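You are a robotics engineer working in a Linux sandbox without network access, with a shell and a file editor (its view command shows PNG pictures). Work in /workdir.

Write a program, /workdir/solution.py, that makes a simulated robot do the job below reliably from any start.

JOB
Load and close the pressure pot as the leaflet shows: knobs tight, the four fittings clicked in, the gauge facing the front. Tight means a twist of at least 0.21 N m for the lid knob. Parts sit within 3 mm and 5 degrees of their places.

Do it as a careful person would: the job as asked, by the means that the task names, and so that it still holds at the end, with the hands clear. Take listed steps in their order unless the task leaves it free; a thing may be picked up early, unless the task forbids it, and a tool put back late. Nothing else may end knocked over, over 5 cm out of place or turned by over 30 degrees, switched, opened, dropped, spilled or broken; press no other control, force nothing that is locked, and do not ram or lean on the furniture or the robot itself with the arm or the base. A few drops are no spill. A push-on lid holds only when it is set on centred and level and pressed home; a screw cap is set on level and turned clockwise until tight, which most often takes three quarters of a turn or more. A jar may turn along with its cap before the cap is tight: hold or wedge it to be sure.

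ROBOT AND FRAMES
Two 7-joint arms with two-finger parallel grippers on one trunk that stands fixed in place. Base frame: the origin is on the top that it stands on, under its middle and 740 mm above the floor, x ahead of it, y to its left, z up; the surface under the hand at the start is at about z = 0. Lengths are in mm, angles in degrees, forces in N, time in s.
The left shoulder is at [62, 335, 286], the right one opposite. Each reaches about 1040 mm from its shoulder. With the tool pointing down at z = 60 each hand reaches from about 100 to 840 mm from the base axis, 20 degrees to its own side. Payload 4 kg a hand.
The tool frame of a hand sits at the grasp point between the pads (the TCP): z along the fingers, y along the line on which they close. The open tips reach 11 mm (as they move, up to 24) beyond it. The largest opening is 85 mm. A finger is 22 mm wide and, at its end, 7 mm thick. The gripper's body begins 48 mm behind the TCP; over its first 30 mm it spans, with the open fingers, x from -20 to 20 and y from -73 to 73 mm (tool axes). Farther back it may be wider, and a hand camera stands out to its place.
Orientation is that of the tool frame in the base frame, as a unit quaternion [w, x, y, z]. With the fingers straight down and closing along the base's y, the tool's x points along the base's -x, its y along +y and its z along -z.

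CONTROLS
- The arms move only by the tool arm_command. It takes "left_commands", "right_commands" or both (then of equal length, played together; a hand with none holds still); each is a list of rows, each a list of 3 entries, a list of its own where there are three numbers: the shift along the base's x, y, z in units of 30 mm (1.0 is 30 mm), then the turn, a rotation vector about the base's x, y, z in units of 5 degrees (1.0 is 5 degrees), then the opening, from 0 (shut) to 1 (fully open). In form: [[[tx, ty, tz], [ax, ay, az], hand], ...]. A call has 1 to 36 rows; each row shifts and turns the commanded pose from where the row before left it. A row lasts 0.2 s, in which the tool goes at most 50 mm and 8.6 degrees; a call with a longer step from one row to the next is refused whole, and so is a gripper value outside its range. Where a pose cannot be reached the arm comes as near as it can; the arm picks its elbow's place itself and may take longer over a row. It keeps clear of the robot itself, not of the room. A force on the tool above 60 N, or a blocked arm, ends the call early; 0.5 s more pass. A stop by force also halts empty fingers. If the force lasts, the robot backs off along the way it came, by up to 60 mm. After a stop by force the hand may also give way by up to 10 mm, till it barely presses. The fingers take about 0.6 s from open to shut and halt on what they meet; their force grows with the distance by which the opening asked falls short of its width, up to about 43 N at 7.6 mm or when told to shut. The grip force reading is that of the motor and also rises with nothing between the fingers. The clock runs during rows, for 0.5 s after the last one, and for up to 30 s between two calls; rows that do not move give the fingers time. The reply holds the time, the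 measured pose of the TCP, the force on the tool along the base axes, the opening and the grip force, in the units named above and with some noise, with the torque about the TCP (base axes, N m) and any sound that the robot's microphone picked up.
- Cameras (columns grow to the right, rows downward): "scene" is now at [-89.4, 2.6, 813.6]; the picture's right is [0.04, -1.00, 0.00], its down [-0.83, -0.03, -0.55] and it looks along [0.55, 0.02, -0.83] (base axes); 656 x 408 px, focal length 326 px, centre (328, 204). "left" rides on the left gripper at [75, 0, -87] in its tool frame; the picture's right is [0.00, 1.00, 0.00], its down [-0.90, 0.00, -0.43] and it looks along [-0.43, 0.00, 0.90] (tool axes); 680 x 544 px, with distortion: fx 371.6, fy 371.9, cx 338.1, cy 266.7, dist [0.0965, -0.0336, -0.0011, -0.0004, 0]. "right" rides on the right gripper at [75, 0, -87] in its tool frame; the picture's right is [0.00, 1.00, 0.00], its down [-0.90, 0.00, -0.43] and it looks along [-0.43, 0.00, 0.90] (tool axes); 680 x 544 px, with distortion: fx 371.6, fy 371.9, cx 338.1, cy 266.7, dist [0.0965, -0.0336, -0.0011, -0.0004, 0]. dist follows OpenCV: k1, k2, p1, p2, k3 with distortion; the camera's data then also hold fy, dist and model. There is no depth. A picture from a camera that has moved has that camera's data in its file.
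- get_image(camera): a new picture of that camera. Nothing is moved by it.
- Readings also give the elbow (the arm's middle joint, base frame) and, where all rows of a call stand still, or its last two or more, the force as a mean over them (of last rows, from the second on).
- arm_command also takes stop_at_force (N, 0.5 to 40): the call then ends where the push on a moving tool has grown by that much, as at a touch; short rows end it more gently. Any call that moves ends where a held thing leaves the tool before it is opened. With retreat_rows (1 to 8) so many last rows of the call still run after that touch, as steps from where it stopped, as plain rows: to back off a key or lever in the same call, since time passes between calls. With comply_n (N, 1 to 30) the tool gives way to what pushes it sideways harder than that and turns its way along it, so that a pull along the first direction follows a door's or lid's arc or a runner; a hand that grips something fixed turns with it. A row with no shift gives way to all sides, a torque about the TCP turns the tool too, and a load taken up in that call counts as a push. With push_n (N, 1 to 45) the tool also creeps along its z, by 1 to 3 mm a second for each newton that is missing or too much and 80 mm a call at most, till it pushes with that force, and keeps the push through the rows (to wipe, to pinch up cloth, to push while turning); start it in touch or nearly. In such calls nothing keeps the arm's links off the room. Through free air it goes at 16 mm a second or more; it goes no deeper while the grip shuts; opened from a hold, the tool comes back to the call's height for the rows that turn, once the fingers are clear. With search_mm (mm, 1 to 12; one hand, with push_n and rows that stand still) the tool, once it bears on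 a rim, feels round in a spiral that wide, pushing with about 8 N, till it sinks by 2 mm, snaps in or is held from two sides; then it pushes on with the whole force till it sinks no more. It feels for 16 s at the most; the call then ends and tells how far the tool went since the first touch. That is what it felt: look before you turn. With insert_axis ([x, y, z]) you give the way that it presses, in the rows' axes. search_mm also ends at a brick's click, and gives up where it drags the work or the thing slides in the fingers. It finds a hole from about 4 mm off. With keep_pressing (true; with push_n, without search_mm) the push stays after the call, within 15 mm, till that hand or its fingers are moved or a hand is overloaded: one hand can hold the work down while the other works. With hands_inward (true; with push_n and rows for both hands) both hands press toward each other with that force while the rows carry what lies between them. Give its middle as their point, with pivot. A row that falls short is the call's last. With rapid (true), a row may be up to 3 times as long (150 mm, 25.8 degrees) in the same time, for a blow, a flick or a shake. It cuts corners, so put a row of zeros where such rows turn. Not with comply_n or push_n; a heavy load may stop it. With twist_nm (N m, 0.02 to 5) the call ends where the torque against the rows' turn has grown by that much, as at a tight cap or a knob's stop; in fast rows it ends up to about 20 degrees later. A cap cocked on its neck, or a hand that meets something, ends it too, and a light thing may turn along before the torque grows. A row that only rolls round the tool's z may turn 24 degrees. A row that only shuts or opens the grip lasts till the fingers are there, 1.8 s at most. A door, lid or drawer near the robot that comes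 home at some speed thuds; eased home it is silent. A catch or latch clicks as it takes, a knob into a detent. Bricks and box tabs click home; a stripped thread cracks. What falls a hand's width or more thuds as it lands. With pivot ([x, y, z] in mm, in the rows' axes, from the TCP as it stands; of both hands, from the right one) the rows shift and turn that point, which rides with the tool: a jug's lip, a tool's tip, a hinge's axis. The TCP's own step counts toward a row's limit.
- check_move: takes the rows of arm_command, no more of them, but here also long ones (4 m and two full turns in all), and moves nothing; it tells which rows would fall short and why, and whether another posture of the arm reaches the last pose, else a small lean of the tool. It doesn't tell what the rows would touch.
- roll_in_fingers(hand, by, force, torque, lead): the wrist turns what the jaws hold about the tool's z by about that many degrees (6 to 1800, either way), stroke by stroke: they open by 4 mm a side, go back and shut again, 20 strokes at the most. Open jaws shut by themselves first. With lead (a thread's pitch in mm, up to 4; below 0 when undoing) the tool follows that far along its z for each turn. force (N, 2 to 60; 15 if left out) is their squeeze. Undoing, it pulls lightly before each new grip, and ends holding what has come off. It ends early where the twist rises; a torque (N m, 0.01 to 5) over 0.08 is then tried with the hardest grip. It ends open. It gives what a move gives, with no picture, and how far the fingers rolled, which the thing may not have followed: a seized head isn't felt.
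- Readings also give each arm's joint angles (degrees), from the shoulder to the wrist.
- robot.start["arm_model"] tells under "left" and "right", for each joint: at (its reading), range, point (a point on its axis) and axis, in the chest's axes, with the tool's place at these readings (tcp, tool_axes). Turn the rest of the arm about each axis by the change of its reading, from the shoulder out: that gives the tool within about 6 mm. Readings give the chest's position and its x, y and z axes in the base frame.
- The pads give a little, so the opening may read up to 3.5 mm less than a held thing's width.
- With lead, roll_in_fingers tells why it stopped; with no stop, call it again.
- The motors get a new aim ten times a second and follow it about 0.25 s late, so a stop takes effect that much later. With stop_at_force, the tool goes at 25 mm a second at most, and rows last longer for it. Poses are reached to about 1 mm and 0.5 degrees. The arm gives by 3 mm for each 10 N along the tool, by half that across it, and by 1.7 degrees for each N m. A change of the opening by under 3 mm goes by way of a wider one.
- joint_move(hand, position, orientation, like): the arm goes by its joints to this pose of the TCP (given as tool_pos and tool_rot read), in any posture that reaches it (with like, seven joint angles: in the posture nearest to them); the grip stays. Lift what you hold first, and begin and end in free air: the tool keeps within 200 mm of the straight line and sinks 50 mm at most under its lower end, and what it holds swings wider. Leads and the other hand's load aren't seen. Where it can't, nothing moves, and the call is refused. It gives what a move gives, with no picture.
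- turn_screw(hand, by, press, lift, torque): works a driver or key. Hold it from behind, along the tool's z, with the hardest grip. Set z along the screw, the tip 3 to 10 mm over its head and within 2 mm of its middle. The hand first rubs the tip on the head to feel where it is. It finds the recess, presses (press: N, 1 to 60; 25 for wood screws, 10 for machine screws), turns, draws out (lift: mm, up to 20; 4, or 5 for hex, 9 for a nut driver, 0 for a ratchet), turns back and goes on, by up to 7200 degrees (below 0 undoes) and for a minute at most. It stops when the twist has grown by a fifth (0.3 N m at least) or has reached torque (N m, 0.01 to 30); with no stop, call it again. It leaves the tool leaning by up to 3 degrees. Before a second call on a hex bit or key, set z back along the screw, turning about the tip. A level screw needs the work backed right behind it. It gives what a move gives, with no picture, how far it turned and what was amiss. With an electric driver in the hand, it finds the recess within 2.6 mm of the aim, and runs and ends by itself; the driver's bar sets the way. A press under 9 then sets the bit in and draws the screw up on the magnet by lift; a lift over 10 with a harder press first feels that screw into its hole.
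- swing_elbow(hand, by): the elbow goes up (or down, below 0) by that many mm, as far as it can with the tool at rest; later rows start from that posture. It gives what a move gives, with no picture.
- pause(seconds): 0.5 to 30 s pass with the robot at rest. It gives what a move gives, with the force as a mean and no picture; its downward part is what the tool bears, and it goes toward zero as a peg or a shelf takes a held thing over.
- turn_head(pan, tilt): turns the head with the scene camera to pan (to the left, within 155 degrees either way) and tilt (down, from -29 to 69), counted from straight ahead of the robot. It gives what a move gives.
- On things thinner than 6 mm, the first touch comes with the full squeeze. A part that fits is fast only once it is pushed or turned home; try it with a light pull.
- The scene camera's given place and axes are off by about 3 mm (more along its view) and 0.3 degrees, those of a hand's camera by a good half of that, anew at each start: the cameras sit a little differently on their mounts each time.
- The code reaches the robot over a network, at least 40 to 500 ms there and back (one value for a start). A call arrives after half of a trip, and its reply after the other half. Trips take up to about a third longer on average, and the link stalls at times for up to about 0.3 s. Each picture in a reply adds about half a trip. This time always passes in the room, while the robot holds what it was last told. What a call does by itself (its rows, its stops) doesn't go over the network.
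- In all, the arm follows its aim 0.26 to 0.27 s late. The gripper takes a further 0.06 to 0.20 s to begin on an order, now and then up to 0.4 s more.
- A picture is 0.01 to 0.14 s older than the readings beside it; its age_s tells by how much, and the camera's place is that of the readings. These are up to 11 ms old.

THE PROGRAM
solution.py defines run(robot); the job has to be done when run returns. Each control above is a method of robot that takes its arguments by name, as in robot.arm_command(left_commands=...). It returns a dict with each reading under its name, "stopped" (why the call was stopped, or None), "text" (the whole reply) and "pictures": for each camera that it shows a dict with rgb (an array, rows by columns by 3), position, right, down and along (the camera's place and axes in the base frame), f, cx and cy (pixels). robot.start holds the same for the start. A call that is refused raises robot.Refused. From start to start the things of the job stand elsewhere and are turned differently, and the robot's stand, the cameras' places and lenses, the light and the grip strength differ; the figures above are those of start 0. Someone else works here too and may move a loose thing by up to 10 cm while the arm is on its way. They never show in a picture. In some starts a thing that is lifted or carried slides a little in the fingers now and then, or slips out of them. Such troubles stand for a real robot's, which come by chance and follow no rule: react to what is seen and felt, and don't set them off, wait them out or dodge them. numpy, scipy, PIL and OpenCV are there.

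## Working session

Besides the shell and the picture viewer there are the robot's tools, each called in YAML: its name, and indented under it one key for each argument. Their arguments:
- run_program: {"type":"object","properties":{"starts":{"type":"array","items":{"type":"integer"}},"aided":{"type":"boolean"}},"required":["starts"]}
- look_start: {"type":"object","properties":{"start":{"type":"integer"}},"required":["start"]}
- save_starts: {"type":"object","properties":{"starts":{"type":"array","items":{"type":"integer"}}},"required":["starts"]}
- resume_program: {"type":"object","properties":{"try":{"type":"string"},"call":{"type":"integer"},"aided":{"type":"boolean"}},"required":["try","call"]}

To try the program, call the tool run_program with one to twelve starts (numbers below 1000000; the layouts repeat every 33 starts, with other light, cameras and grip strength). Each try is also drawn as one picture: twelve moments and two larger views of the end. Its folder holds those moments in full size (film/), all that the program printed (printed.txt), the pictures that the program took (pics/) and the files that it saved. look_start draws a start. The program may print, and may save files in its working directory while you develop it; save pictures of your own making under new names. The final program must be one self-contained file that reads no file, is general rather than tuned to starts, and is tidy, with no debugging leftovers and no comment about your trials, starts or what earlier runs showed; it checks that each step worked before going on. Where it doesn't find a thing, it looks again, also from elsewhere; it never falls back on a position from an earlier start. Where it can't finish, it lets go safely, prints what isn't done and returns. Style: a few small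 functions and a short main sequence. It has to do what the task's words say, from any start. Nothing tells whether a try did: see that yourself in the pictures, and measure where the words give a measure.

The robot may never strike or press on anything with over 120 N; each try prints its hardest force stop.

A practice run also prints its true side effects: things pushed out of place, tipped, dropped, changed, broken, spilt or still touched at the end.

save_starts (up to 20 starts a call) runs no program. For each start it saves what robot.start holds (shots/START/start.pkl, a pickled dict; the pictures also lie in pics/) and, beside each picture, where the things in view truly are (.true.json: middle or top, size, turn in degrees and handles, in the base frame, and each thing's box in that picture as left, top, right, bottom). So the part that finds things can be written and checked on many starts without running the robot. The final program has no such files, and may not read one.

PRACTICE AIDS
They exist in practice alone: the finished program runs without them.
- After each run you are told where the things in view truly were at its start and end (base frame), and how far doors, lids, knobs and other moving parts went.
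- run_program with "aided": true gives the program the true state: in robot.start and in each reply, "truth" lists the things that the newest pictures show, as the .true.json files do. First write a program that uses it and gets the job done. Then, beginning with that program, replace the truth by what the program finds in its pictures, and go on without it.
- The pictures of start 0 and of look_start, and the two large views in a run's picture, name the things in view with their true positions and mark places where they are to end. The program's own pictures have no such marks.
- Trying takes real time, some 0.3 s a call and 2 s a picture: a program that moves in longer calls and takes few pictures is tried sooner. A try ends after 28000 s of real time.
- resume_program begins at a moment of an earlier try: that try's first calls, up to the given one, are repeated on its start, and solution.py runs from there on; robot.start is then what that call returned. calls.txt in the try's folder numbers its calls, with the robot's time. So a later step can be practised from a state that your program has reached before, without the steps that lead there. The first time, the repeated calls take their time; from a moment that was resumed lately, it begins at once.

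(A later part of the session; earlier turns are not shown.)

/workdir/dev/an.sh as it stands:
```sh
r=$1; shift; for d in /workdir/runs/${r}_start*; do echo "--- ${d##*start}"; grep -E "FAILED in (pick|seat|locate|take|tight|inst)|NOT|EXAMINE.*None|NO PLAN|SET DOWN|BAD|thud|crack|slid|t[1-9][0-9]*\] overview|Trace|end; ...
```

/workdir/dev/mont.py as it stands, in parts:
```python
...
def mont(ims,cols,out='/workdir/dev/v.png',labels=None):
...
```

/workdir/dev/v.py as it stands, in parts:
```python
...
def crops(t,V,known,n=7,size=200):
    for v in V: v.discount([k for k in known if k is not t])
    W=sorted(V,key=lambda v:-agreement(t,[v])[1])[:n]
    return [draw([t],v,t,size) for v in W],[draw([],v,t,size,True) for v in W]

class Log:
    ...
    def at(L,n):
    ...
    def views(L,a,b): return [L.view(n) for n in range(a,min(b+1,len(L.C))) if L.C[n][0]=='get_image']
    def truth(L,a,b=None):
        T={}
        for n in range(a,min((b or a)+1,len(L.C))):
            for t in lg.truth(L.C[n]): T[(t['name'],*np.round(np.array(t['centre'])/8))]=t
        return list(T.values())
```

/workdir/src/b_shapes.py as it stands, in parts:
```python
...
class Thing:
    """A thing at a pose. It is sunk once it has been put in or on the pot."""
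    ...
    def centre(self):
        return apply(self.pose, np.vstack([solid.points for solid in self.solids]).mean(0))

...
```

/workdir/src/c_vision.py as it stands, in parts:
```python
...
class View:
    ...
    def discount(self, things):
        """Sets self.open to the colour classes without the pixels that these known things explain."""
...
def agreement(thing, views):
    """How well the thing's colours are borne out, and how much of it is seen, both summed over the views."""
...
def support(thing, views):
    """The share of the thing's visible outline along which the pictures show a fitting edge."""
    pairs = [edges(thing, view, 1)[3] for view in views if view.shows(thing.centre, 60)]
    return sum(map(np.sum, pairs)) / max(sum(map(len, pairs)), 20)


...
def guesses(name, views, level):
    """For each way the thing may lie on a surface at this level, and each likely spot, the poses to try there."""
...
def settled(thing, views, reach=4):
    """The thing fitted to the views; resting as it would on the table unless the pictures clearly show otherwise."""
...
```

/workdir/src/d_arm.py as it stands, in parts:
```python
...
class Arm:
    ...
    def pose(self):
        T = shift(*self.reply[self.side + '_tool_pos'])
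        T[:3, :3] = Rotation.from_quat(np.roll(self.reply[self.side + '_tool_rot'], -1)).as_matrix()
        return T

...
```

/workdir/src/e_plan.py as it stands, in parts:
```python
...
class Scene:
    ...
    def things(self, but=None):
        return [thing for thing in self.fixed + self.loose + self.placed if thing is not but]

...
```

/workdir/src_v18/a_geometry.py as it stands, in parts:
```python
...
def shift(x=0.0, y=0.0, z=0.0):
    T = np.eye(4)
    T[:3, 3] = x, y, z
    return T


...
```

run_program:
  starts: [20,21,22,23,24,25,26,27,28,29,31,32]
  aided: true

```text
start 20: the program ran to its end; ended at 1550 s after 652 calls; force stops 0; side effects: none; picture: runs/020_start20/film.png
truly, at the start (base frame, mm): sealant bottle middle [474.0, 104.0, 57.0], turned 57.0 degrees; neck strainer middle [500.0, 342.0, 48.0], turned -82.0 degrees; lid seal middle [301.0, 172.0, 16.0], turned -86.0 degrees; pot lid middle [230.0, -317.0, 26.0], turned -18.0 degrees; lid knob middle [252.0, 48.0, 12.0], turned 77.0 degrees; lid knob middle [313.0, -52.0, 12.0], turned 49.0 degrees; lid knob middle [229.0, -70.0, 12.0], turned -170.0 degrees; dip tube middle [485.0, 242.0, 90.0], turned -51.0 degrees; pressure gauge middle [396.0, -155.0, 47.0], turned -77.0 degrees; safety valve middle [315.0, -107.0, 24.0], turned -11.0 degrees; air regulator middle [199.0, -181.0, 26.0], turned 13.0 degrees; fittings rack middle [409.0, -215.0, 13.0], turned -77.0 degrees; leaflet middle [648.0, -310.0, 133.0], turned -93.0 degrees; lid rest middle [254.0, -213.0, 6.0], turned -93.0 degrees; strainer rack middle [340.0, 305.0, 43.0], turned -90.0 degrees; seal rest middle [301.0, 172.0, 6.0], turned -86.0 degrees
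truly, at the end (base frame, mm): pot lid middle [408.0, -31.0, 154.0], turned -90.0 degrees; lid knob middle [342.0, -30.0, 154.0], turned -13.0 degrees; lid knob middle [447.0, 43.0, 154.0], turned -169.0 degrees; lid knob middle [447.0, -103.0, 154.0], turned -176.0 degrees; dip tube middle [421.0, -31.0, 123.0], turned -85.0 degrees; pressure gauge middle [462.0, -31.0, 179.0], turned -90.0 degrees; safety valve middle [398.0, -64.0, 169.0], turned 30.0 degrees; air regulator middle [398.0, 2.0, 171.0], turned 130.0 degrees; strainer rack middle [340.0, 305.0, 43.0], turned -90.0 degrees

start 21: the program ran to its end; ended at 1752 s after 667 calls; force stops 0; side effects: none; picture: runs/020_start21/film.png
truly, at the start (base frame, mm): sealant bottle middle [662.0, 169.0, 57.0], turned 10.0 degrees; lid seal middle [424.0, 288.0, 16.0], turned -84.0 degrees; pot lid middle [258.0, -142.0, 26.0], turned 55.0 degrees; lid knob middle [310.0, 292.0, 12.0], turned 24.0 degrees; lid knob middle [262.0, 224.0, 12.0], turned -106.0 degrees; lid knob middle [324.0, 76.0, 12.0], turned -87.0 degrees; dip tube middle [492.0, 428.0, 90.0], turned -111.0 degrees; pressure gauge middle [503.0, 21.0, 34.0], turned -62.0 degrees; safety valve middle [560.0, 145.0, 24.0], turned -178.0 degrees; air regulator middle [453.0, -268.0, 26.0], turned -160.0 degrees; tube stand middle [492.0, 428.0, 70.0], turned -111.0 degrees; strainer rack middle [340.0, 455.0, 43.0], turned -90.0 degrees; seal rest middle [424.0, 288.0, 6.0], turned -84.0 degrees; lid rest middle [288.0, -42.0, 6.0], turned -69.0 degrees; fittings rack middle [550.0, -26.0, 13.0], turned -95.0 degrees; leaflet middle [699.0, -100.0, 133.0], turned -90.0 degrees
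truly, at the end (base frame, mm): pot lid middle [407.0, 121.0, 154.0], turned -90.0 degrees; lid knob middle [447.0, 47.0, 154.0], turned 119.0 degrees; lid knob middle [447.0, 193.0, 154.0], turned -113.0 degrees; lid knob middle [342.0, 120.0, 154.0], turned -129.0 degrees; dip tube middle [419.0, 121.0, 123.0], turned -78.0 degrees; pressure gauge middle [460.0, 121.0, 179.0], turned -90.0 degrees; safety valve middle [396.0, 88.0, 169.0], turned 55.0 degrees; air regulator middle [396.0, 154.0, 171.0], turned -38.0 degrees; strainer rack middle [340.0, 455.0, 43.0], turned -90.0 degrees; tube stand middle [492.0, 428.0, 70.0], turned -111.0 degrees
the fingers did not close on the knob; trying again

start 22: the program ran to its end; ended at 1670 s after 664 calls; force stops 0; side effects: none; picture: runs/020_start22/film.png
truly, at the start (base frame, mm): sealant bottle middle [470.0, 310.0, 57.0], turned 122.0 degrees; neck strainer middle [231.0, 202.0, 48.0], turned 78.0 degrees; lid seal middle [354.0, 180.0, 16.0], turned -87.0 degrees; pot lid middle [113.0, -173.0, 26.0], turned 172.0 degrees; lid knob middle [273.0, 71.0, 12.0], turned -4.0 degrees; lid knob middle [279.0, -12.0, 12.0], turned -66.0 degrees; lid knob middle [255.0, -85.0, 12.0], turned -99.0 degrees; dip tube middle [582.0, 255.0, 90.0], turned -77.0 degrees; pressure gauge middle [443.0, -135.0, 34.0], turned -77.0 degrees; safety valve middle [538.0, -51.0, 24.0], turned -123.0 degrees; air regulator middle [435.0, -387.0, 26.0], turned 55.0 degrees; seal rest middle [354.0, 180.0, 6.0], turned -87.0 degrees; fittings rack middle [485.0, -270.0, 13.0], turned -90.0 degrees; strainer rack middle [340.0, 305.0, 43.0], turned -90.0 degrees; tube stand middle [582.0, 255.0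, 70.0], turned -77.0 degrees; leaflet middle [659.0, -344.0, 133.0], turned -89.0 degrees
truly, at the end (base frame, mm): pot lid middle [407.0, -30.0, 154.0], turned -90.0 degrees; lid knob middle [342.0, -30.0, 154.0], turned 54.0 degrees; lid knob middle [447.0, -103.0, 154.0], turned 124.0 degrees; lid knob middle [447.0, 43.0, 154.0], turned 68.0 degrees; dip tube middle [419.0, -30.0, 123.0], turned -94.0 degrees; pressure gauge middle [460.0, -30.0, 179.0], turned -90.0 degrees; safety valve middle [396.0, -63.0, 169.0], turned 145.0 degrees; air regulator middle [396.0, 3.0, 171.0], turned 130.0 degrees; strainer rack middle [340.0, 305.0, 43.0], turned -90.0 degrees

start 23: the program ran to its end; ended at 1790 s after 702 calls; force stops 0; side effects: none; picture: runs/020_start23/film.png
truly, at the start (base frame, mm): sealant bottle middle [523.0, 124.0, 57.0], turned -92.0 degrees; neck strainer middle [348.0, 419.0, 50.0], turned 6.0 degrees; lid seal middle [360.0, 316.0, 16.0], turned -85.0 degrees; pot lid middle [257.0, -195.0, 26.0], turned 67.0 degrees; lid knob middle [264.0, 180.0, 12.0], turned -87.0 degrees; lid knob middle [358.0, 204.0, 12.0], turned -101.0 degrees; lid knob middle [279.0, 74.0, 12.0], turned -72.0 degrees; dip tube middle [501.0, 345.0, 90.0], turned -58.0 degrees; pressure gauge middle [325.0, -56.0, 34.0], turned -144.0 degrees; safety valve middle [570.0, -106.0, 24.0], turned 19.0 degrees; air regulator middle [419.0, -57.0, 26.0], turned 106.0 degrees; tube stand middle [501.0, 345.0, 70.0], turned -58.0 degrees; strainer rack middle [357.0, 459.0, 43.0], turned -92.0 degrees; seal rest middle [360.0, 316.0, 6.0], turned -85.0 degrees; lid rest middle [277.0, -93.0, 6.0], turned -114.0 degrees; fittings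 rack middle [485.0, -120.0, 13.0], turned -90.0 degrees
truly, at the end (base frame, mm): lid seal middle [419.0, 121.0, 131.0], turned 44.0 degrees; pot lid middle [408.0, 119.0, 154.0], turned -90.0 degrees; lid knob middle [447.0, 193.0, 154.0], turned -115.0 degrees; lid knob middle [447.0, 47.0, 154.0], turned 60.0 degrees; lid knob middle [342.0, 120.0, 154.0], turned 176.0 degrees; dip tube middle [421.0, 119.0, 123.0], turned -39.0 degrees; pressure gauge middle [462.0, 119.0, 179.0], turned -90.0 degrees; safety valve middle [398.0, 86.0, 169.0], turned 72.0 degrees; air regulator middle [398.0, 152.0, 171.0], turned -138.0 degrees; strainer rack middle [358.0, 459.0, 43.0], turned -92.0 degrees
the bottle is not to be seen; trying again

start 24: the program ran to its end; ended at 1737 s after 678 calls; force stops 0; side effects: none; picture: runs/020_start24/film.png
truly, at the start (base frame, mm): sealant bottle middle [428.0, 120.0, 57.0], turned 140.0 degrees; neck strainer middle [214.0, 446.0, 50.0], turned -173.0 degrees; lid seal middle [218.0, 313.0, 16.0], turned -80.0 degrees; pot lid middle [191.0, -156.0, 26.0], turned -13.0 degrees; lid knob middle [181.0, 184.0, 12.0], turned -98.0 degrees; lid knob middle [230.0, 73.0, 12.0], turned -90.0 degrees; lid knob middle [140.0, 25.0, 12.0], turned -77.0 degrees; dip tube middle [465.0, 318.0, 90.0], turned -111.0 degrees; pressure gauge middle [330.0, -25.0, 34.0], turned -121.0 degrees; safety valve middle [446.0, -237.0, 24.0], turned -33.0 degrees; air regulator middle [470.0, -181.0, 26.0], turned -3.0 degrees; tube stand middle [465.0, 318.0, 70.0], turned -111.0 degrees; seal rest middle [218.0, 313.0, 6.0], turned -80.0 degrees; strainer rack middle [257.0, 451.0, 43.0], turned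 -107.0 degrees; leaflet middle [599.0, -100.0, 133.0], turned -90.0 degrees; fittings rack middle [385.0, -120.0, 13.0], turned -90.0 degrees
truly, at the end (base frame, mm): pot lid middle [307.0, 120.0, 154.0], turned -90.0 degrees; lid knob middle [347.0, 193.0, 154.0], turned -115.0 degrees; lid knob middle [347.0, 47.0, 154.0], turned -116.0 degrees; lid knob middle [242.0, 120.0, 154.0], turned -81.0 degrees; dip tube middle [320.0, 120.0, 123.0], turned 127.0 degrees; pressure gauge middle [361.0, 120.0, 179.0], turned -90.0 degrees; safety valve middle [297.0, 87.0, 169.0], turned 27.0 degrees; air regulator middle [297.0, 153.0, 171.0], turned 128.0 degrees; strainer rack middle [258.0, 451.0, 43.0], turned -106.0 degrees

start 25: the program ran to its end; ended at 2439 s after 985 calls; force stops 0; side effects: none; picture: runs/020_start25/film.png
truly, at the start (base frame, mm): sealant bottle middle [464.0, 290.0, 57.0], turned -124.0 degrees; lid seal middle [298.0, 333.0, 16.0], turned -94.0 degrees; pot lid middle [198.0, -103.0, 25.0], turned -115.0 degrees; lid knob middle [216.0, 184.0, 12.0], turned -110.0 degrees; lid knob middle [314.0, 115.0, 12.0], turned -63.0 degrees; lid knob middle [232.0, 55.0, 12.0], turned -100.0 degrees; dip tube middle [460.0, 448.0, 90.0], turned -63.0 degrees; pressure gauge middle [381.0, -15.0, 34.0], turned 41.0 degrees; safety valve middle [433.0, -40.0, 24.0], turned 68.0 degrees; air regulator middle [536.0, 2.0, 26.0], turned 13.0 degrees; fittings rack middle [466.0, -140.0, 13.0], turned -96.0 degrees; tube stand middle [460.0, 448.0, 70.0], turned -63.0 degrees; lid rest middle [298.0, -161.0, 6.0], turned -111.0 degrees; strainer rack middle [340.0, 455.0, 43.0], turned -90.0 degrees; leaflet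 middle [676.0, -64.0, 133.0], turned -91.0 degrees; seal rest middle [298.0, 333.0, 6.0], turned -94.0 degrees
truly, at the end (base frame, mm): lid seal middle [420.0, 120.0, 131.0], turned 3.0 degrees; pot lid middle [407.0, 121.0, 154.0], turned -90.0 degrees; lid knob middle [342.0, 120.0, 154.0], turned -17.0 degrees; lid knob middle [447.0, 47.0, 154.0], turned 119.0 degrees; lid knob middle [447.0, 193.0, 154.0], turned 124.0 degrees; dip tube middle [419.0, 121.0, 123.0], turned -57.0 degrees; pressure gauge middle [460.0, 121.0, 179.0], turned -90.0 degrees; safety valve middle [396.0, 88.0, 169.0], turned -8.0 degrees; air regulator middle [396.0, 154.0, 171.0], turned 117.0 degrees; strainer rack middle [340.0, 455.0, 43.0], turned -90.0 degrees; tube stand middle [460.0, 448.0, 70.0], turned -63.0 degrees; seal rest middle [297.0, 333.0, 6.0], turned -94.0 degrees
the strainer slipped out of the fingers; trying again
the knob is not to be seen; trying again
the gauge slipped out of the fingers; trying again

start 26: the program ran to its end; ended at 1728 s after 692 calls; force stops 0; side effects: none; picture: runs/020_start26/film.png
truly, at the start (base frame, mm): sealant bottle middle [452.0, 196.0, 57.0], turned -113.0 degrees; neck strainer middle [549.0, 170.0, 48.0], turned -8.0 degrees; lid seal middle [249.0, 261.0, 16.0], turned -119.0 degrees; pot lid middle [274.0, -173.0, 31.0], turned -132.0 degrees; lid knob middle [334.0, 7.0, 12.0], turned -74.0 degrees; lid knob middle [232.0, 51.0, 12.0], turned 79.0 degrees; lid knob middle [243.0, -20.0, 12.0], turned -78.0 degrees; dip tube middle [467.0, 404.0, 90.0], turned -115.0 degrees; pressure gauge middle [299.0, -28.0, 11.0], turned -22.0 degrees; safety valve middle [520.0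, 68.0, 24.0], turned 11.0 degrees; air regulator middle [566.0, -210.0, 26.0], turned 93.0 degrees; strainer rack middle [340.0, 405.0, 43.0], turned -90.0 degrees; tube stand middle [467.0, 404.0, 70.0], turned -115.0 degrees; seal rest middle [249.0, 261.0, 6.0], turned -119.0 degrees; fittings rack middle [481.0, -174.0, 13.0], turned -108.0 degrees; lid rest middle [326.0, -188.0, 6.0], turned -111.0 degrees
truly, at the end (base frame, mm): lid seal middle [421.0, 71.0, 131.0], turned 3.0 degrees; pot lid middle [408.0, 70.0, 154.0], turned -90.0 degrees; lid knob middle [342.0, 70.0, 154.0], turned -139.0 degrees; lid knob middle [447.0, 143.0, 154.0], turned -175.0 degrees; lid knob middle [447.0, -3.0, 154.0], turned 8.0 degrees; dip tube middle [421.0, 70.0, 123.0], turned -160.0 degrees; pressure gauge middle [462.0, 70.0, 179.0], turned -91.0 degrees; safety valve middle [398.0, 37.0, 169.0], turned -121.0 degrees; air regulator middle [398.0, 103.0, 171.0], turned 83.0 degrees; strainer rack middle [340.0, 405.0, 43.0], turned -90.0 degrees; tube stand middle [467.0, 404.0, 70.0], turned -115.0 degrees

start 27: the program ran to its end; ended at 1733 s after 641 calls; force stops 0; side effects: none; picture: runs/020_start27/film.png
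truly, at the start (base frame, mm): sealant bottle middle [547.0, -43.0, 57.0], turned 103.0 degrees; neck strainer middle [289.0, 472.0, 48.0], turned 40.0 degrees; lid seal middle [421.0, 232.0, 16.0], turned -83.0 degrees; pot lid middle [196.0, -145.0, 25.0], turned -111.0 degrees; lid knob middle [236.0, 142.0, 12.0], turned 136.0 degrees; lid knob middle [266.0, 57.0, 12.0], turned -105.0 degrees; lid knob middle [350.0, -40.0, 12.0], turned -51.0 degrees; dip tube middle [559.0, 336.0, 90.0], turned -129.0 degrees; pressure gauge middle [474.0, -74.0, 34.0], turned 160.0 degrees; safety valve middle [443.0, -310.0, 24.0], turned 167.0 degrees; air regulator middle [574.0, 67.0, 26.0], turned 81.0 degrees; seal rest middle [421.0, 232.0, 6.0], turned -83.0 degrees; strainer rack middle [340.0, 405.0, 43.0], turned -90.0 degrees; lid rest middle [316.0, -139.0, 6.0], turned -93.0 degrees; tube stand middle [559.0, 336.0, 70.0], turned -129.0 degrees; fittings rack middle [448.0, -174.0, 13.0], turned -103.0 degrees
truly, at the end (base frame, mm): pot lid middle [408.0, 69.0, 154.0], turned -90.0 degrees; lid knob middle [447.0, 143.0, 154.0], turned -173.0 degrees; lid knob middle [447.0, -3.0, 154.0], turned 3.0 degrees; lid knob middle [342.0, 70.0, 154.0], turned -133.0 degrees; dip tube middle [421.0, 69.0, 123.0], turned -133.0 degrees; pressure gauge middle [462.0, 69.0, 179.0], turned -90.0 degrees; safety valve middle [398.0, 36.0, 169.0], turned -62.0 degrees; air regulator middle [398.0, 102.0, 171.0], turned 77.0 degrees; strainer rack middle [340.0, 405.0, 43.0], turned -90.0 degrees

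start 28: the program ran to its end; ended at 1856 s after 666 calls; force stops 0; side effects: none; picture: runs/020_start28/film.png
truly, at the start (base frame, mm): sealant bottle middle [424.0, 188.0, 57.0], turned 60.0 degrees; neck strainer middle [175.0, 197.0, 48.0], turned 91.0 degrees; lid seal middle [270.0, 55.0, 16.0], turned -74.0 degrees; pot lid middle [306.0, -462.0, 27.0], turned -53.0 degrees; lid knob middle [202.0, -158.0, 12.0], turned -28.0 degrees; lid knob middle [377.0, -238.0, 12.0], turned -86.0 degrees; lid knob middle [243.0, -246.0, 12.0], turned -79.0 degrees; dip tube middle [515.0, 28.0, 90.0], turned -123.0 degrees; pressure gauge middle [471.0, -254.0, 34.0], turned 73.0 degrees; safety valve middle [279.0, -326.0, 24.0], turned 17.0 degrees; air regulator middle [333.0, -186.0, 26.0], turned -28.0 degrees; leaflet middle [638.0, -356.0, 133.0], turned -89.0 degrees; fittings rack middle [485.0, -370.0, 13.0], turned -90.0 degrees; tube stand middle [515.0, 28.0, 70.0], turned -123.0 degrees; lid rest middle [264.0, -388.0, 6.0], turned -63.0 degrees; strainer rack middle [340.0, 205.0, 43.0], turned -90.0 degrees
truly, at the end (base frame, mm): pot lid middle [407.0, -130.0, 154.0], turned -90.0 degrees; lid knob middle [447.0, -203.0, 154.0], turned -55.0 degrees; lid knob middle [342.0, -130.0, 154.0], turned 173.0 degrees; lid knob middle [447.0, -57.0, 154.0], turned -172.0 degrees; dip tube middle [420.0, -130.0, 123.0], turned -154.0 degrees; pressure gauge middle [461.0, -130.0, 179.0], turned -90.0 degrees; safety valve middle [397.0, -163.0, 169.0], turned 173.0 degrees; air regulator middle [397.0, -97.0, 171.0], turned -170.0 degrees; lid rest middle [264.0, -388.0, 6.0], turned -63.0 degrees

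start 29: the program ran to its end; ended at 1644 s after 646 calls; force stops 0; side effects: none; picture: runs/020_start29/film.png
truly, at the start (base frame, mm): sealant bottle middle [271.0, 96.0, 57.0], turned 54.0 degrees; neck strainer middle [166.0, 172.0, 48.0], turned -140.0 degrees; lid seal middle [186.0, -14.0, 16.0], turned -36.0 degrees; pot lid middle [391.0, -445.0, 27.0], turned -15.0 degrees; lid knob middle [201.0, -189.0, 12.0], turned -10.0 degrees; lid knob middle [267.0, -92.0, 12.0], turned -10.0 degrees; lid knob middle [424.0, -221.0, 12.0], turned 122.0 degrees; dip tube middle [237.0, 227.0, 90.0], turned -37.0 degrees; pressure gauge middle [494.0, -170.0, 34.0], turned -6.0 degrees; safety valve middle [666.0, -198.0, 24.0], turned 145.0 degrees; air regulator middle [723.0, -282.0, 26.0], turned -65.0 degrees; leaflet middle [702.0, -7.0, 133.0], turned -43.0 degrees; lid rest middle [436.0, -364.0, 6.0], turned -79.0 degrees; fittings rack middle [605.0, -202.0, 13.0], turned -45.0 degrees
truly, at the end (base frame, mm): lid seal middle [389.0, -77.0, 131.0], turned 83.0 degrees; pot lid middle [380.0, -87.0, 154.0], turned -45.0 degrees; lid knob middle [356.0, -7.0, 154.0], turned -72.0 degrees; lid knob middle [460.0, -111.0, 154.0], turned 169.0 degrees; lid knob middle [334.0, -133.0, 154.0], turned -144.0 degrees; dip tube middle [389.0, -78.0, 123.0], turned -30.0 degrees; pressure gauge middle [418.0, -49.0, 179.0], turned -45.0 degrees; safety valve middle [396.0, -118.0, 169.0], turned 21.0 degrees; air regulator middle [349.0, -71.0, 171.0], turned -29.0 degrees

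start 31: the program ran to its end; ended at 2062 s after 765 calls; force stops 0; side effects: none; picture: runs/020_start31/film.png
truly, at the start (base frame, mm): sealant bottle middle [465.0, 191.0, 57.0], turned -31.0 degrees; neck strainer middle [162.0, 364.0, 48.0], turned 28.0 degrees; lid seal middle [192.0, 221.0, 16.0], turned -92.0 degrees; pot lid middle [258.0, -223.0, 31.0], turned 24.0 degrees; lid knob middle [299.0, 140.0, 12.0], turned 99.0 degrees; lid knob middle [320.0, -68.0, 12.0], turned -80.0 degrees; lid knob middle [234.0, -28.0, 12.0], turned -143.0 degrees; dip tube middle [403.0, 332.0, 90.0], turned -70.0 degrees; pressure gauge middle [529.0, -159.0, 18.0], turned 16.0 degrees; safety valve middle [364.0, -359.0, 24.0], turned -92.0 degrees; air regulator middle [518.0, -197.0, 26.0], turned -160.0 degrees; lid rest middle [275.0, -204.0, 6.0], turned -90.0 degrees; fittings rack middle [471.0, -224.0, 13.0], turned -90.0 degrees; leaflet middle [650.0, -200.0, 133.0], turned -90.0 degrees; strainer rack middle [290.0, 355.0, 43.0], turned -90.0 degrees; tube stand middle [403.0, 332.0, 70.0], turned -70.0 degrees
truly, at the end (base frame, mm): pot lid middle [358.0, 20.0, 154.0], turned -90.0 degrees; lid knob middle [292.0, 20.0, 154.0], turned 97.0 degrees; lid knob middle [397.0, 93.0, 154.0], turned 71.0 degrees; lid knob middle [397.0, -53.0, 154.0], turned -177.0 degrees; dip tube middle [370.0, 20.0, 123.0], turned -47.0 degrees; pressure gauge middle [411.0, 21.0, 179.0], turned -87.0 degrees; safety valve middle [347.0, -13.0, 169.0], turned 84.0 degrees; air regulator middle [347.0, 53.0, 171.0], turned -123.0 degrees; strainer rack middle [290.0, 355.0, 43.0], turned -90.0 degrees; tube stand middle [403.0,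 332.0, 70.0], turned -70.0 degrees
the left arm was held up; trying again
there is no safe grip on the gauge; trying again

start 32: the program ran to its end; ended at 1643 s after 656 calls; force stops 0; side effects: none; picture: runs/020_start32/film.png
truly, at the start (base frame, mm): sealant bottle middle [562.0, 112.0, 57.0], turned -159.0 degrees; neck strainer middle [504.0, 447.0, 48.0], turned 149.0 degrees; lid seal middle [384.0, 283.0, 16.0], turned -76.0 degrees; pot lid middle [216.0, -168.0, 25.0], turned -174.0 degrees; lid knob middle [345.0, 150.0, 12.0], turned -57.0 degrees; lid knob middle [267.0, 120.0, 12.0], turned -57.0 degrees; lid knob middle [193.0, 101.0, 12.0], turned -139.0 degrees; dip tube middle [585.0, 238.0, 90.0], turned -129.0 degrees; pressure gauge middle [389.0, -128.0, 34.0], turned -146.0 degrees; safety valve middle [499.0, -174.0, 24.0], turned -145.0 degrees; air regulator middle [329.0, -32.0, 26.0], turned -88.0 degrees; seal rest middle [384.0, 283.0, 6.0], turned -76.0 degrees; strainer rack middle [340.0, 405.0, 43.0], turned -90.0 degrees; lid rest middle [321.0, -175.0, 6.0], turned -100.0 degrees
truly, at the end (base frame, mm): pot lid middle [407.0, 70.0, 154.0], turned -90.0 degrees; lid knob middle [447.0, -3.0, 154.0], turned 70.0 degrees; lid knob middle [342.0, 70.0, 154.0], turned -74.0 degrees; lid knob middle [447.0, 143.0, 154.0], turned -169.0 degrees; dip tube middle [420.0, 70.0, 123.0], turned -56.0 degrees; pressure gauge middle [461.0, 70.0, 179.0], turned -90.0 degrees; safety valve middle [397.0, 37.0, 169.0], turned -94.0 degrees; air regulator middle [397.0, 103.0, 171.0], turned -16.0 degrees; strainer rack middle [340.0, 405.0, 43.0], turned -90.0 degrees
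```

```bash
cd /workdir; bash dev/an.sh 020; grep -o '!![^|]*' dev/p2c.txt | tr '\n' ';'; echo;  sed -n '/===== gauge/,$p' runs/020_start31/trace.txt | cut -c1-190 | head -40
```

```text
--- 20
[651 t1550] end; cpu 130 real 1929
--- 21
[243 t667] FAILED in pick : the fingers did not close on the knob
[667 t1752] end; cpu 134 real 2093
--- 22
[664 t1670] end; cpu 132 real 1981
--- 23
[52 t133] stock pot [420.  119.9   0. ] 0.1 [array([ 0.2,  0.4, -2.3, -0.2,  0.1,  0.1]), array([-0.9,  0.9,  0.2, -0.3,  0.1, -0.2])] n 13 BAD
[52 t133] overview
[88 t262] FAILED in locate : the bottle is not to be seen
[88 t262] overview
[701 t1790] end; cpu 157 real 2190
--- 24
[678 t1737] end; cpu 122 real 2009
--- 25
[103 t278] FAILED in pick : the strainer slipped out of the fingers
[358 t922] SET DOWN
[422 t1094] EXAMINE knob@[259 299  16] t90/0 err[ -82.7  178.8 -142.8] y-6 4 views -> None
[422 t1094] FAILED in locate : the knob is not to be seen
[422 t1094] overview
[875 t2146]    arm_command [379.2 -14.3 337. ] f [0.2 1.  2.2] ['heard: thud', 'stopped in row 7 (left hand): the held thing left the tool']
[897 t2230] SET DOWN
[980 t2438] end; cpu 238 real 2801
--- 26
[692 t1728] end; cpu 130 real 2039
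--- 27
[641 t1733] end; cpu 129 real 2066
--- 28
[663 t1856] end; cpu 127 real 2212
--- 29
[645 t1644] end; cpu 122 real 1958
--- 31
[665 t1740] FAILED in pick : the left arm was held up
[677 t1779] NO PLAN
[708 t1907] SET DOWN
[764 t2062] end; cpu 195 real 2294
--- 32
[654 t1643] end; cpu 121 real 1913
!!tube t87 d3 p354 3s ;!!regulator t88 d20 p127 32s ;!!knob t180 d10 p124 12s ;!!knob t58 d13 p119 24s ;!!valve t90 d11 p103 26s ;!!tube t87 d22 p317 11s ;
[643 t1666] ===== gauge
[655 t1705] located gauge@[ 530 -160   17] t63/62 err[ 0.6 -0.7 -0.6] y-1 [0.76 2.2 0.85]
[655 t1705] plan left c12.3 w22 lean 14/70  [410.  21. 145.]
[662 t1736]    {'stop_at_force': 8} [ 540.6 -164.9   63.7] f [ 0.4  1.2 -2.7] ['stopped in row 13 (left hand): touch']
[665 t1740] FAILED in pick : the left arm was held up
[665 t1740] FAILED in transfer : the left arm was held up
[677 t1779] located gauge@[ 523 -142    9] t93/90 err[-1.1 -0.7 -1.6] y-1 [0.87 2.6 0.90]
[677 t1779] NO PLAN
[694 t1844] located gauge@[ 524 -141   10] t91/90 err[-0.3 -0.5 -1.1] y-0 [0.84 2.8 0.84]
[694 t1844] plan right c8.4 w43.161092977709245 lean 0/0  [201. 216.  13.]
[708 t1907] SET DOWN
[713 t1920]    {'stop_at_force': 4} [236.7 186.5  35.7] f [-0.2 -0.3  1.2] ['stopped in row 17 (right hand): touch']
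[728 t1954] located gauge@[228 202  14] t74/72 err[-0.6 -0.7 -0.8] y1 [0.73 3.0 0.79]
[728 t1954] plan left c11.5 w43 lean 32/42  [410.  21. 145.]
[749 t2026] held w 42.7 gauge@[409  21 240] t0/72 err[ 179.9 -181.8  225. ] y-132
[754 t2035]    {'stop_at_force': 5} [422.5  24.5 204.2] f [ 1.2 -1.5 -2. ] ['heard: snap', 'stopped in row 7 (left hand): touch']
[754 t2035] seated [ 0.4  0.3 -0.3]
[761 t2054] located gauge@[412  21 178] t0/0 err[ 0.5 -0.  -0.6] y-1 [0.73 2.0 0.77]
[761 t2054] in_place gauge 2.1 True
[764 t2062] end; cpu 195 real 2294
```

View /workdir/runs/020_start31/film.png

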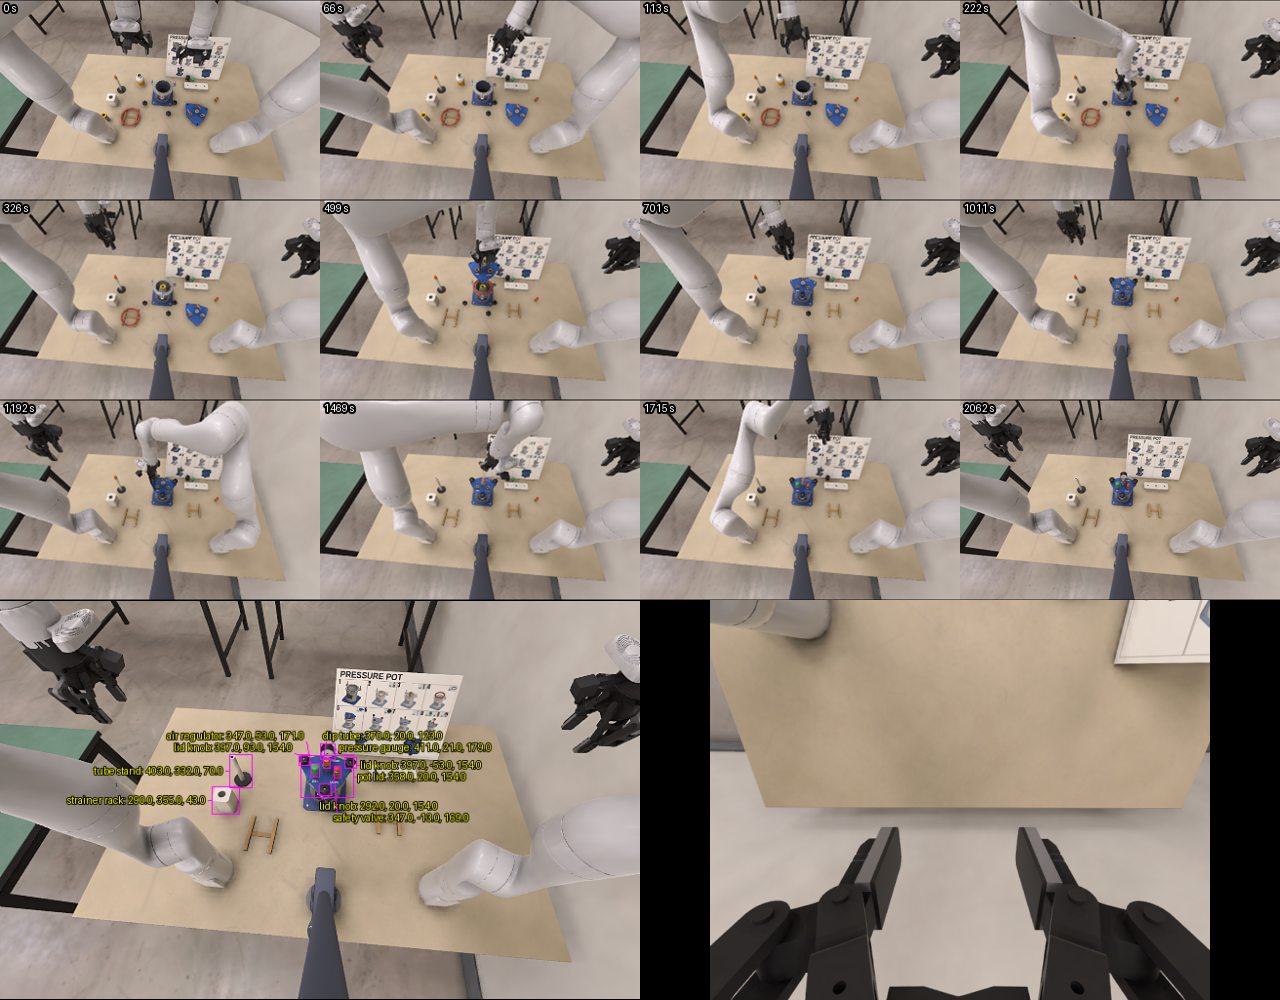

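```bash
cd /workdir/dev; python3 lg.py 20 31 655 666 gauge | cut -c1-200; sed -n '/===== strainer/,/===== tighten/p' ../runs/020_start25/trace.txt | grep -v "stop_at_force\|push_n\|seated\|held w\|in_place" | cut -c1-160; cat > t23.py <<'E'
from v import *
L=Log('020',23); sc=L.at(53); print([t.name for t in sc.things()])
V=L.views(1,52); known=sc.things()
print([(t['name'],t['centre']) for t in L.truth(1,52) if t['name'] in('sealant bottle','neck strainer')])
g=Thing('bottle',shift(523,124,0))
for v in V: v.discount(known)
t=settled(g,V); print(t.pose[:3,3],agreement(t,V),support(t,V))
print([gg[0].centre.round() for gg in guesses('bottle',V,0)])
a,b=crops(t,V,known,7,220); mont(a+b,7)
E
python3 t23.py
```

```text
655 image None [('pressure gauge', [529.0, -159.0, 18.0], 16.0, 62)]
656 1712.4 l (array([0., 0., 0.]), 1, 33.0)  p [555.7, -99.8, 207.4] f [-0.2, 0.5, 0.1] w 32.8 0.0  
657 1714.5 l (array([-14. ,   8.4, 148.8]), 6, 33.0)  p [541.0, -88.9, 356.0] f [0.0, 0.9, 0.7] w 32.6 0.1  
658 1727.3 l joint  p [489.9, -98.9, 359.1] f [-0.9, -0.6, -0.5] w 32.5 0.0  
659 1729.9 l (array([  51.9,  -66. , -251.5]), 9, 33.0)  p [542.4, -167.1, 106.6] f [0.9, 0.1, 0.0] w 32.4 0.2  
660 image None [('pressure gauge', [529.0, -159.0, 18.0], 16.0, 62)]
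661 1732.4 l (array([-0.5,  2.4,  1.3]), 3, 33.0)  p [541.0, -164.5, 108.1] f [0.2, -0.2, -0.1] w 32.4 0.1  
662 1735.7 l (array([  0.9,  -0.2, -55.2]), 14, 33.0) {'stop_at_force': 8} p [540.6, -164.9, 63.7] f [0.4, 1.2, -2.7] w 32.4 0.0  stopped in row 13 (left hand): the force on the to
663 1736.7 l (array([0., 0., 0.]), 1, 33.0)  p [541.1, -165.4, 64.9] f [0.5, 0.2, -0.8] w 32.6 0.1  
664 1738.3 l (array([ 0.,  0., 15.]), 4, 33.0)  p [541.4, -165.6, 79.6] f [0.9, -0.2, 0.0] w 32.5 0.1  
665 1740.3 l (array([-0.3,  0.2, 55.3]), 6, 33.0)  p [541.0, -167.0, 135.3] f [0.0, 0.6, -0.3] w 32.5 0.1  
666 1743.2 l (array([-35.2,  44.3, 182.9]), 7, 33.0)  p [504.4, -120.4, 318.2] f [-0.4, -0.7, -0.2] w 32.5 0.0  
[84 t242] ===== strainer
[89 t252] located strainer@[240 552  48] t0/0 err[ 0.  -0.  -0.5] [0.85 2.0 0.73]
[89 t252] plan left c1.1 w33 lean 10/10  [420. 120.  38.]
[103 t278] FAILED in pick : the strainer slipped out of the fingers
[103 t278] FAILED in transfer : the strainer slipped out of the fingers
[109 t289] located strainer@[240 551  48] t0/0 err[ 0.1  0.4 -0.5] [0.90 2.0 0.77]
[109 t289] plan left c1.2 w33 lean 10/10  [420. 120.  38.]
[137 t349] located strainer@[420 121  86] t0/0 err[-0.2 -0.1 -0.2] [0.93 2.0 0.77]
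[137 t349] ===== seal
[148 t388] located seal@[297 332  16] t0/0 err[-0.6 -0.6 -0.5] [0.65 2.0 0.90]
[148 t388] plan right c2.6 w10.5 lean 0/0  [420. 120. 128.]
[175 t452] located seal@[421 120 131] t0/0 err[ 0.2 -0.  -0.6] [0.46 2.0 0.87]
[175 t452] ===== lid
[184 t482] located lid@[ 197 -103   24] t6/6 err[-0.8 -0.  -0.7] y1 [0.80 2.0 0.83]
[184 t482] plan left c0.1 w24 lean 6/0  [420. 120. 135.]
[210 t545] located lid@[406 119 154] t0/0 err[-0.6 -0.7 -0.3] y-0 [0.80 2.0 0.80]
[210 t545] ===== knob
[218 t561] located knob@[315 115  12] t0/0 err[ 0.6  0.4 -0.5] y1 [0.69 2.0 0.79]
[218 t561] plan left c4.4 w31.5 lean 30/30  [342. 120. 148.]
[252 t643] EXAMINE knob@[342 120 159] t0/180 err[ 30.   34.  147.2] y-29 4 views -> knob@[312  85  12] t180/180 err[ 0.1 -0.7 -0.5] y-1
[262 t678] located knob@[216 184  12] t0/0 err[ 0.4 -0.5 -0.5] y0 [0.70 2.0 0.82]
[262 t678] plan right c0.8 w31.5 lean 0/0  [342. 120. 148.]
[288 t739] located knob@[342 120 160] t3/0 err[ 0.  -0.5  0.7] y-0 [0.62 2.0 0.85]
[288 t739] ===== knob
[296 t757] located knob@[232  55  12] t0/0 err[-0.  -0.3 -0.5] y-0 [0.73 2.0 0.80]
[296 t757] plan right c1.1 w31.5 lean 10/10  [447. 193. 148.]
[325 t827] located knob@[447 193 160] t2/0 err[-0.1  0.2  0.8] y-0 [0.62 2.0 0.78]
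[325 t827] ===== knob
[340 t875] located knob@[312  85  11] t180/180 err[-0.  -0.8 -0.5] y-1 [0.85 3.0 0.87]
[340 t875] plan right c8.9 w32.44790446453729 lean 20/20  [ 280. -280.   23.]
[358 t922] SET DOWN
[377 t971] located knob@[ 280 -280   11] t180/180 err[-0.2 -0.3 -0.5] y1 [0.75 3.0 0.73]
[377 t971] plan left c13.4 w31.5 lean 60/41  [254. 289.  16.]
[393 t1013] SET DOWN
[394 t1016] REFUSED joint_move it found no way there; nothing moved [ 78.  13.   0. 106.  82.  15. -91.]
[394 t1016] REFUSED joint_move it found no way there; nothing moved [ 62.   9.   0. 102.  53.  63.  -3.]
[394 t1016] REFUSED joint_move it found no way there; nothing moved [ 78.  13.   0. 106.  82.  15. -91.]
[398 t1024] REFUSED joint_move it found no way there; nothing moved [ 46.   5.   0.  97.  23. 112.  85.]
[398 t1024] REFUSED joint_move it found no way there; nothing moved [ 62.   9.   0. 102.  53.  63.  -3.]
[400 t1028]    arm_command [427.9 146.3 375.9] f [ 0.4  0.2 -0.1] ['left hand out of reach, approached as far as the arm can: row 1 (row 1: joint 6, 7 at its en
[422 t1094] EXAMINE knob@[259 299  16] t90/0 err[ -82.7  178.8 -142.8] y-6 4 views -> None
[422 t1094] FAILED in locate : the knob is not to be seen
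[422 t1094] overview
[466 t1233] EXAMINE knob@[443 158 159] t90/90 err[ 0.3  0.6 -0.4] y1 4 views -> knob@[443 157 159] t90/90 err[0.3 0.1 0.3] y0
[466 t1233] located knob@[443 157 159] t90/90 err[0.3 0.1 0.3] y0 [0.82 1.4 0.83]
[466 t1233] plan left c7.0 w36 lean 60/30  [447.  47. 148.]
[493 t1298] located knob@[447  47 160] t3/0 err[-0.1 -0.4  0.9] y0 [0.70 2.0 0.80]
[493 t1298] ===== tighten
['robot', 'pot', 'leaflet', 'lid', 'seal', 'rack', 'stand', 'strainer', 'tube', 'regulator', 'valve', 'gauge', 'knob', 'knob', 'knob']
[('sealant bottle', [523.0, 124.0, 57.0]), ('neck strainer', [348.0, 419.0, 50.0])]
[523.4 123.7   0. ] [4.5 8.1] 0.8205202312138729
[array([360., 459.,  80.]), array([  -0., -282.,   80.]), array([ -0., 516.,  80.]), array([  -0., -108.,   80.]), array([ -0., -72.,  80.]), array([-0., 75., 80.]), array([ 803., -456.,   28.]), array([1079., -312.,   28.]), array([  71., -594.,   28.]), array([  41., -597.,   28.]), array([ 686., -579.,   28.]), array([ 911., -501.,   28.])]
```

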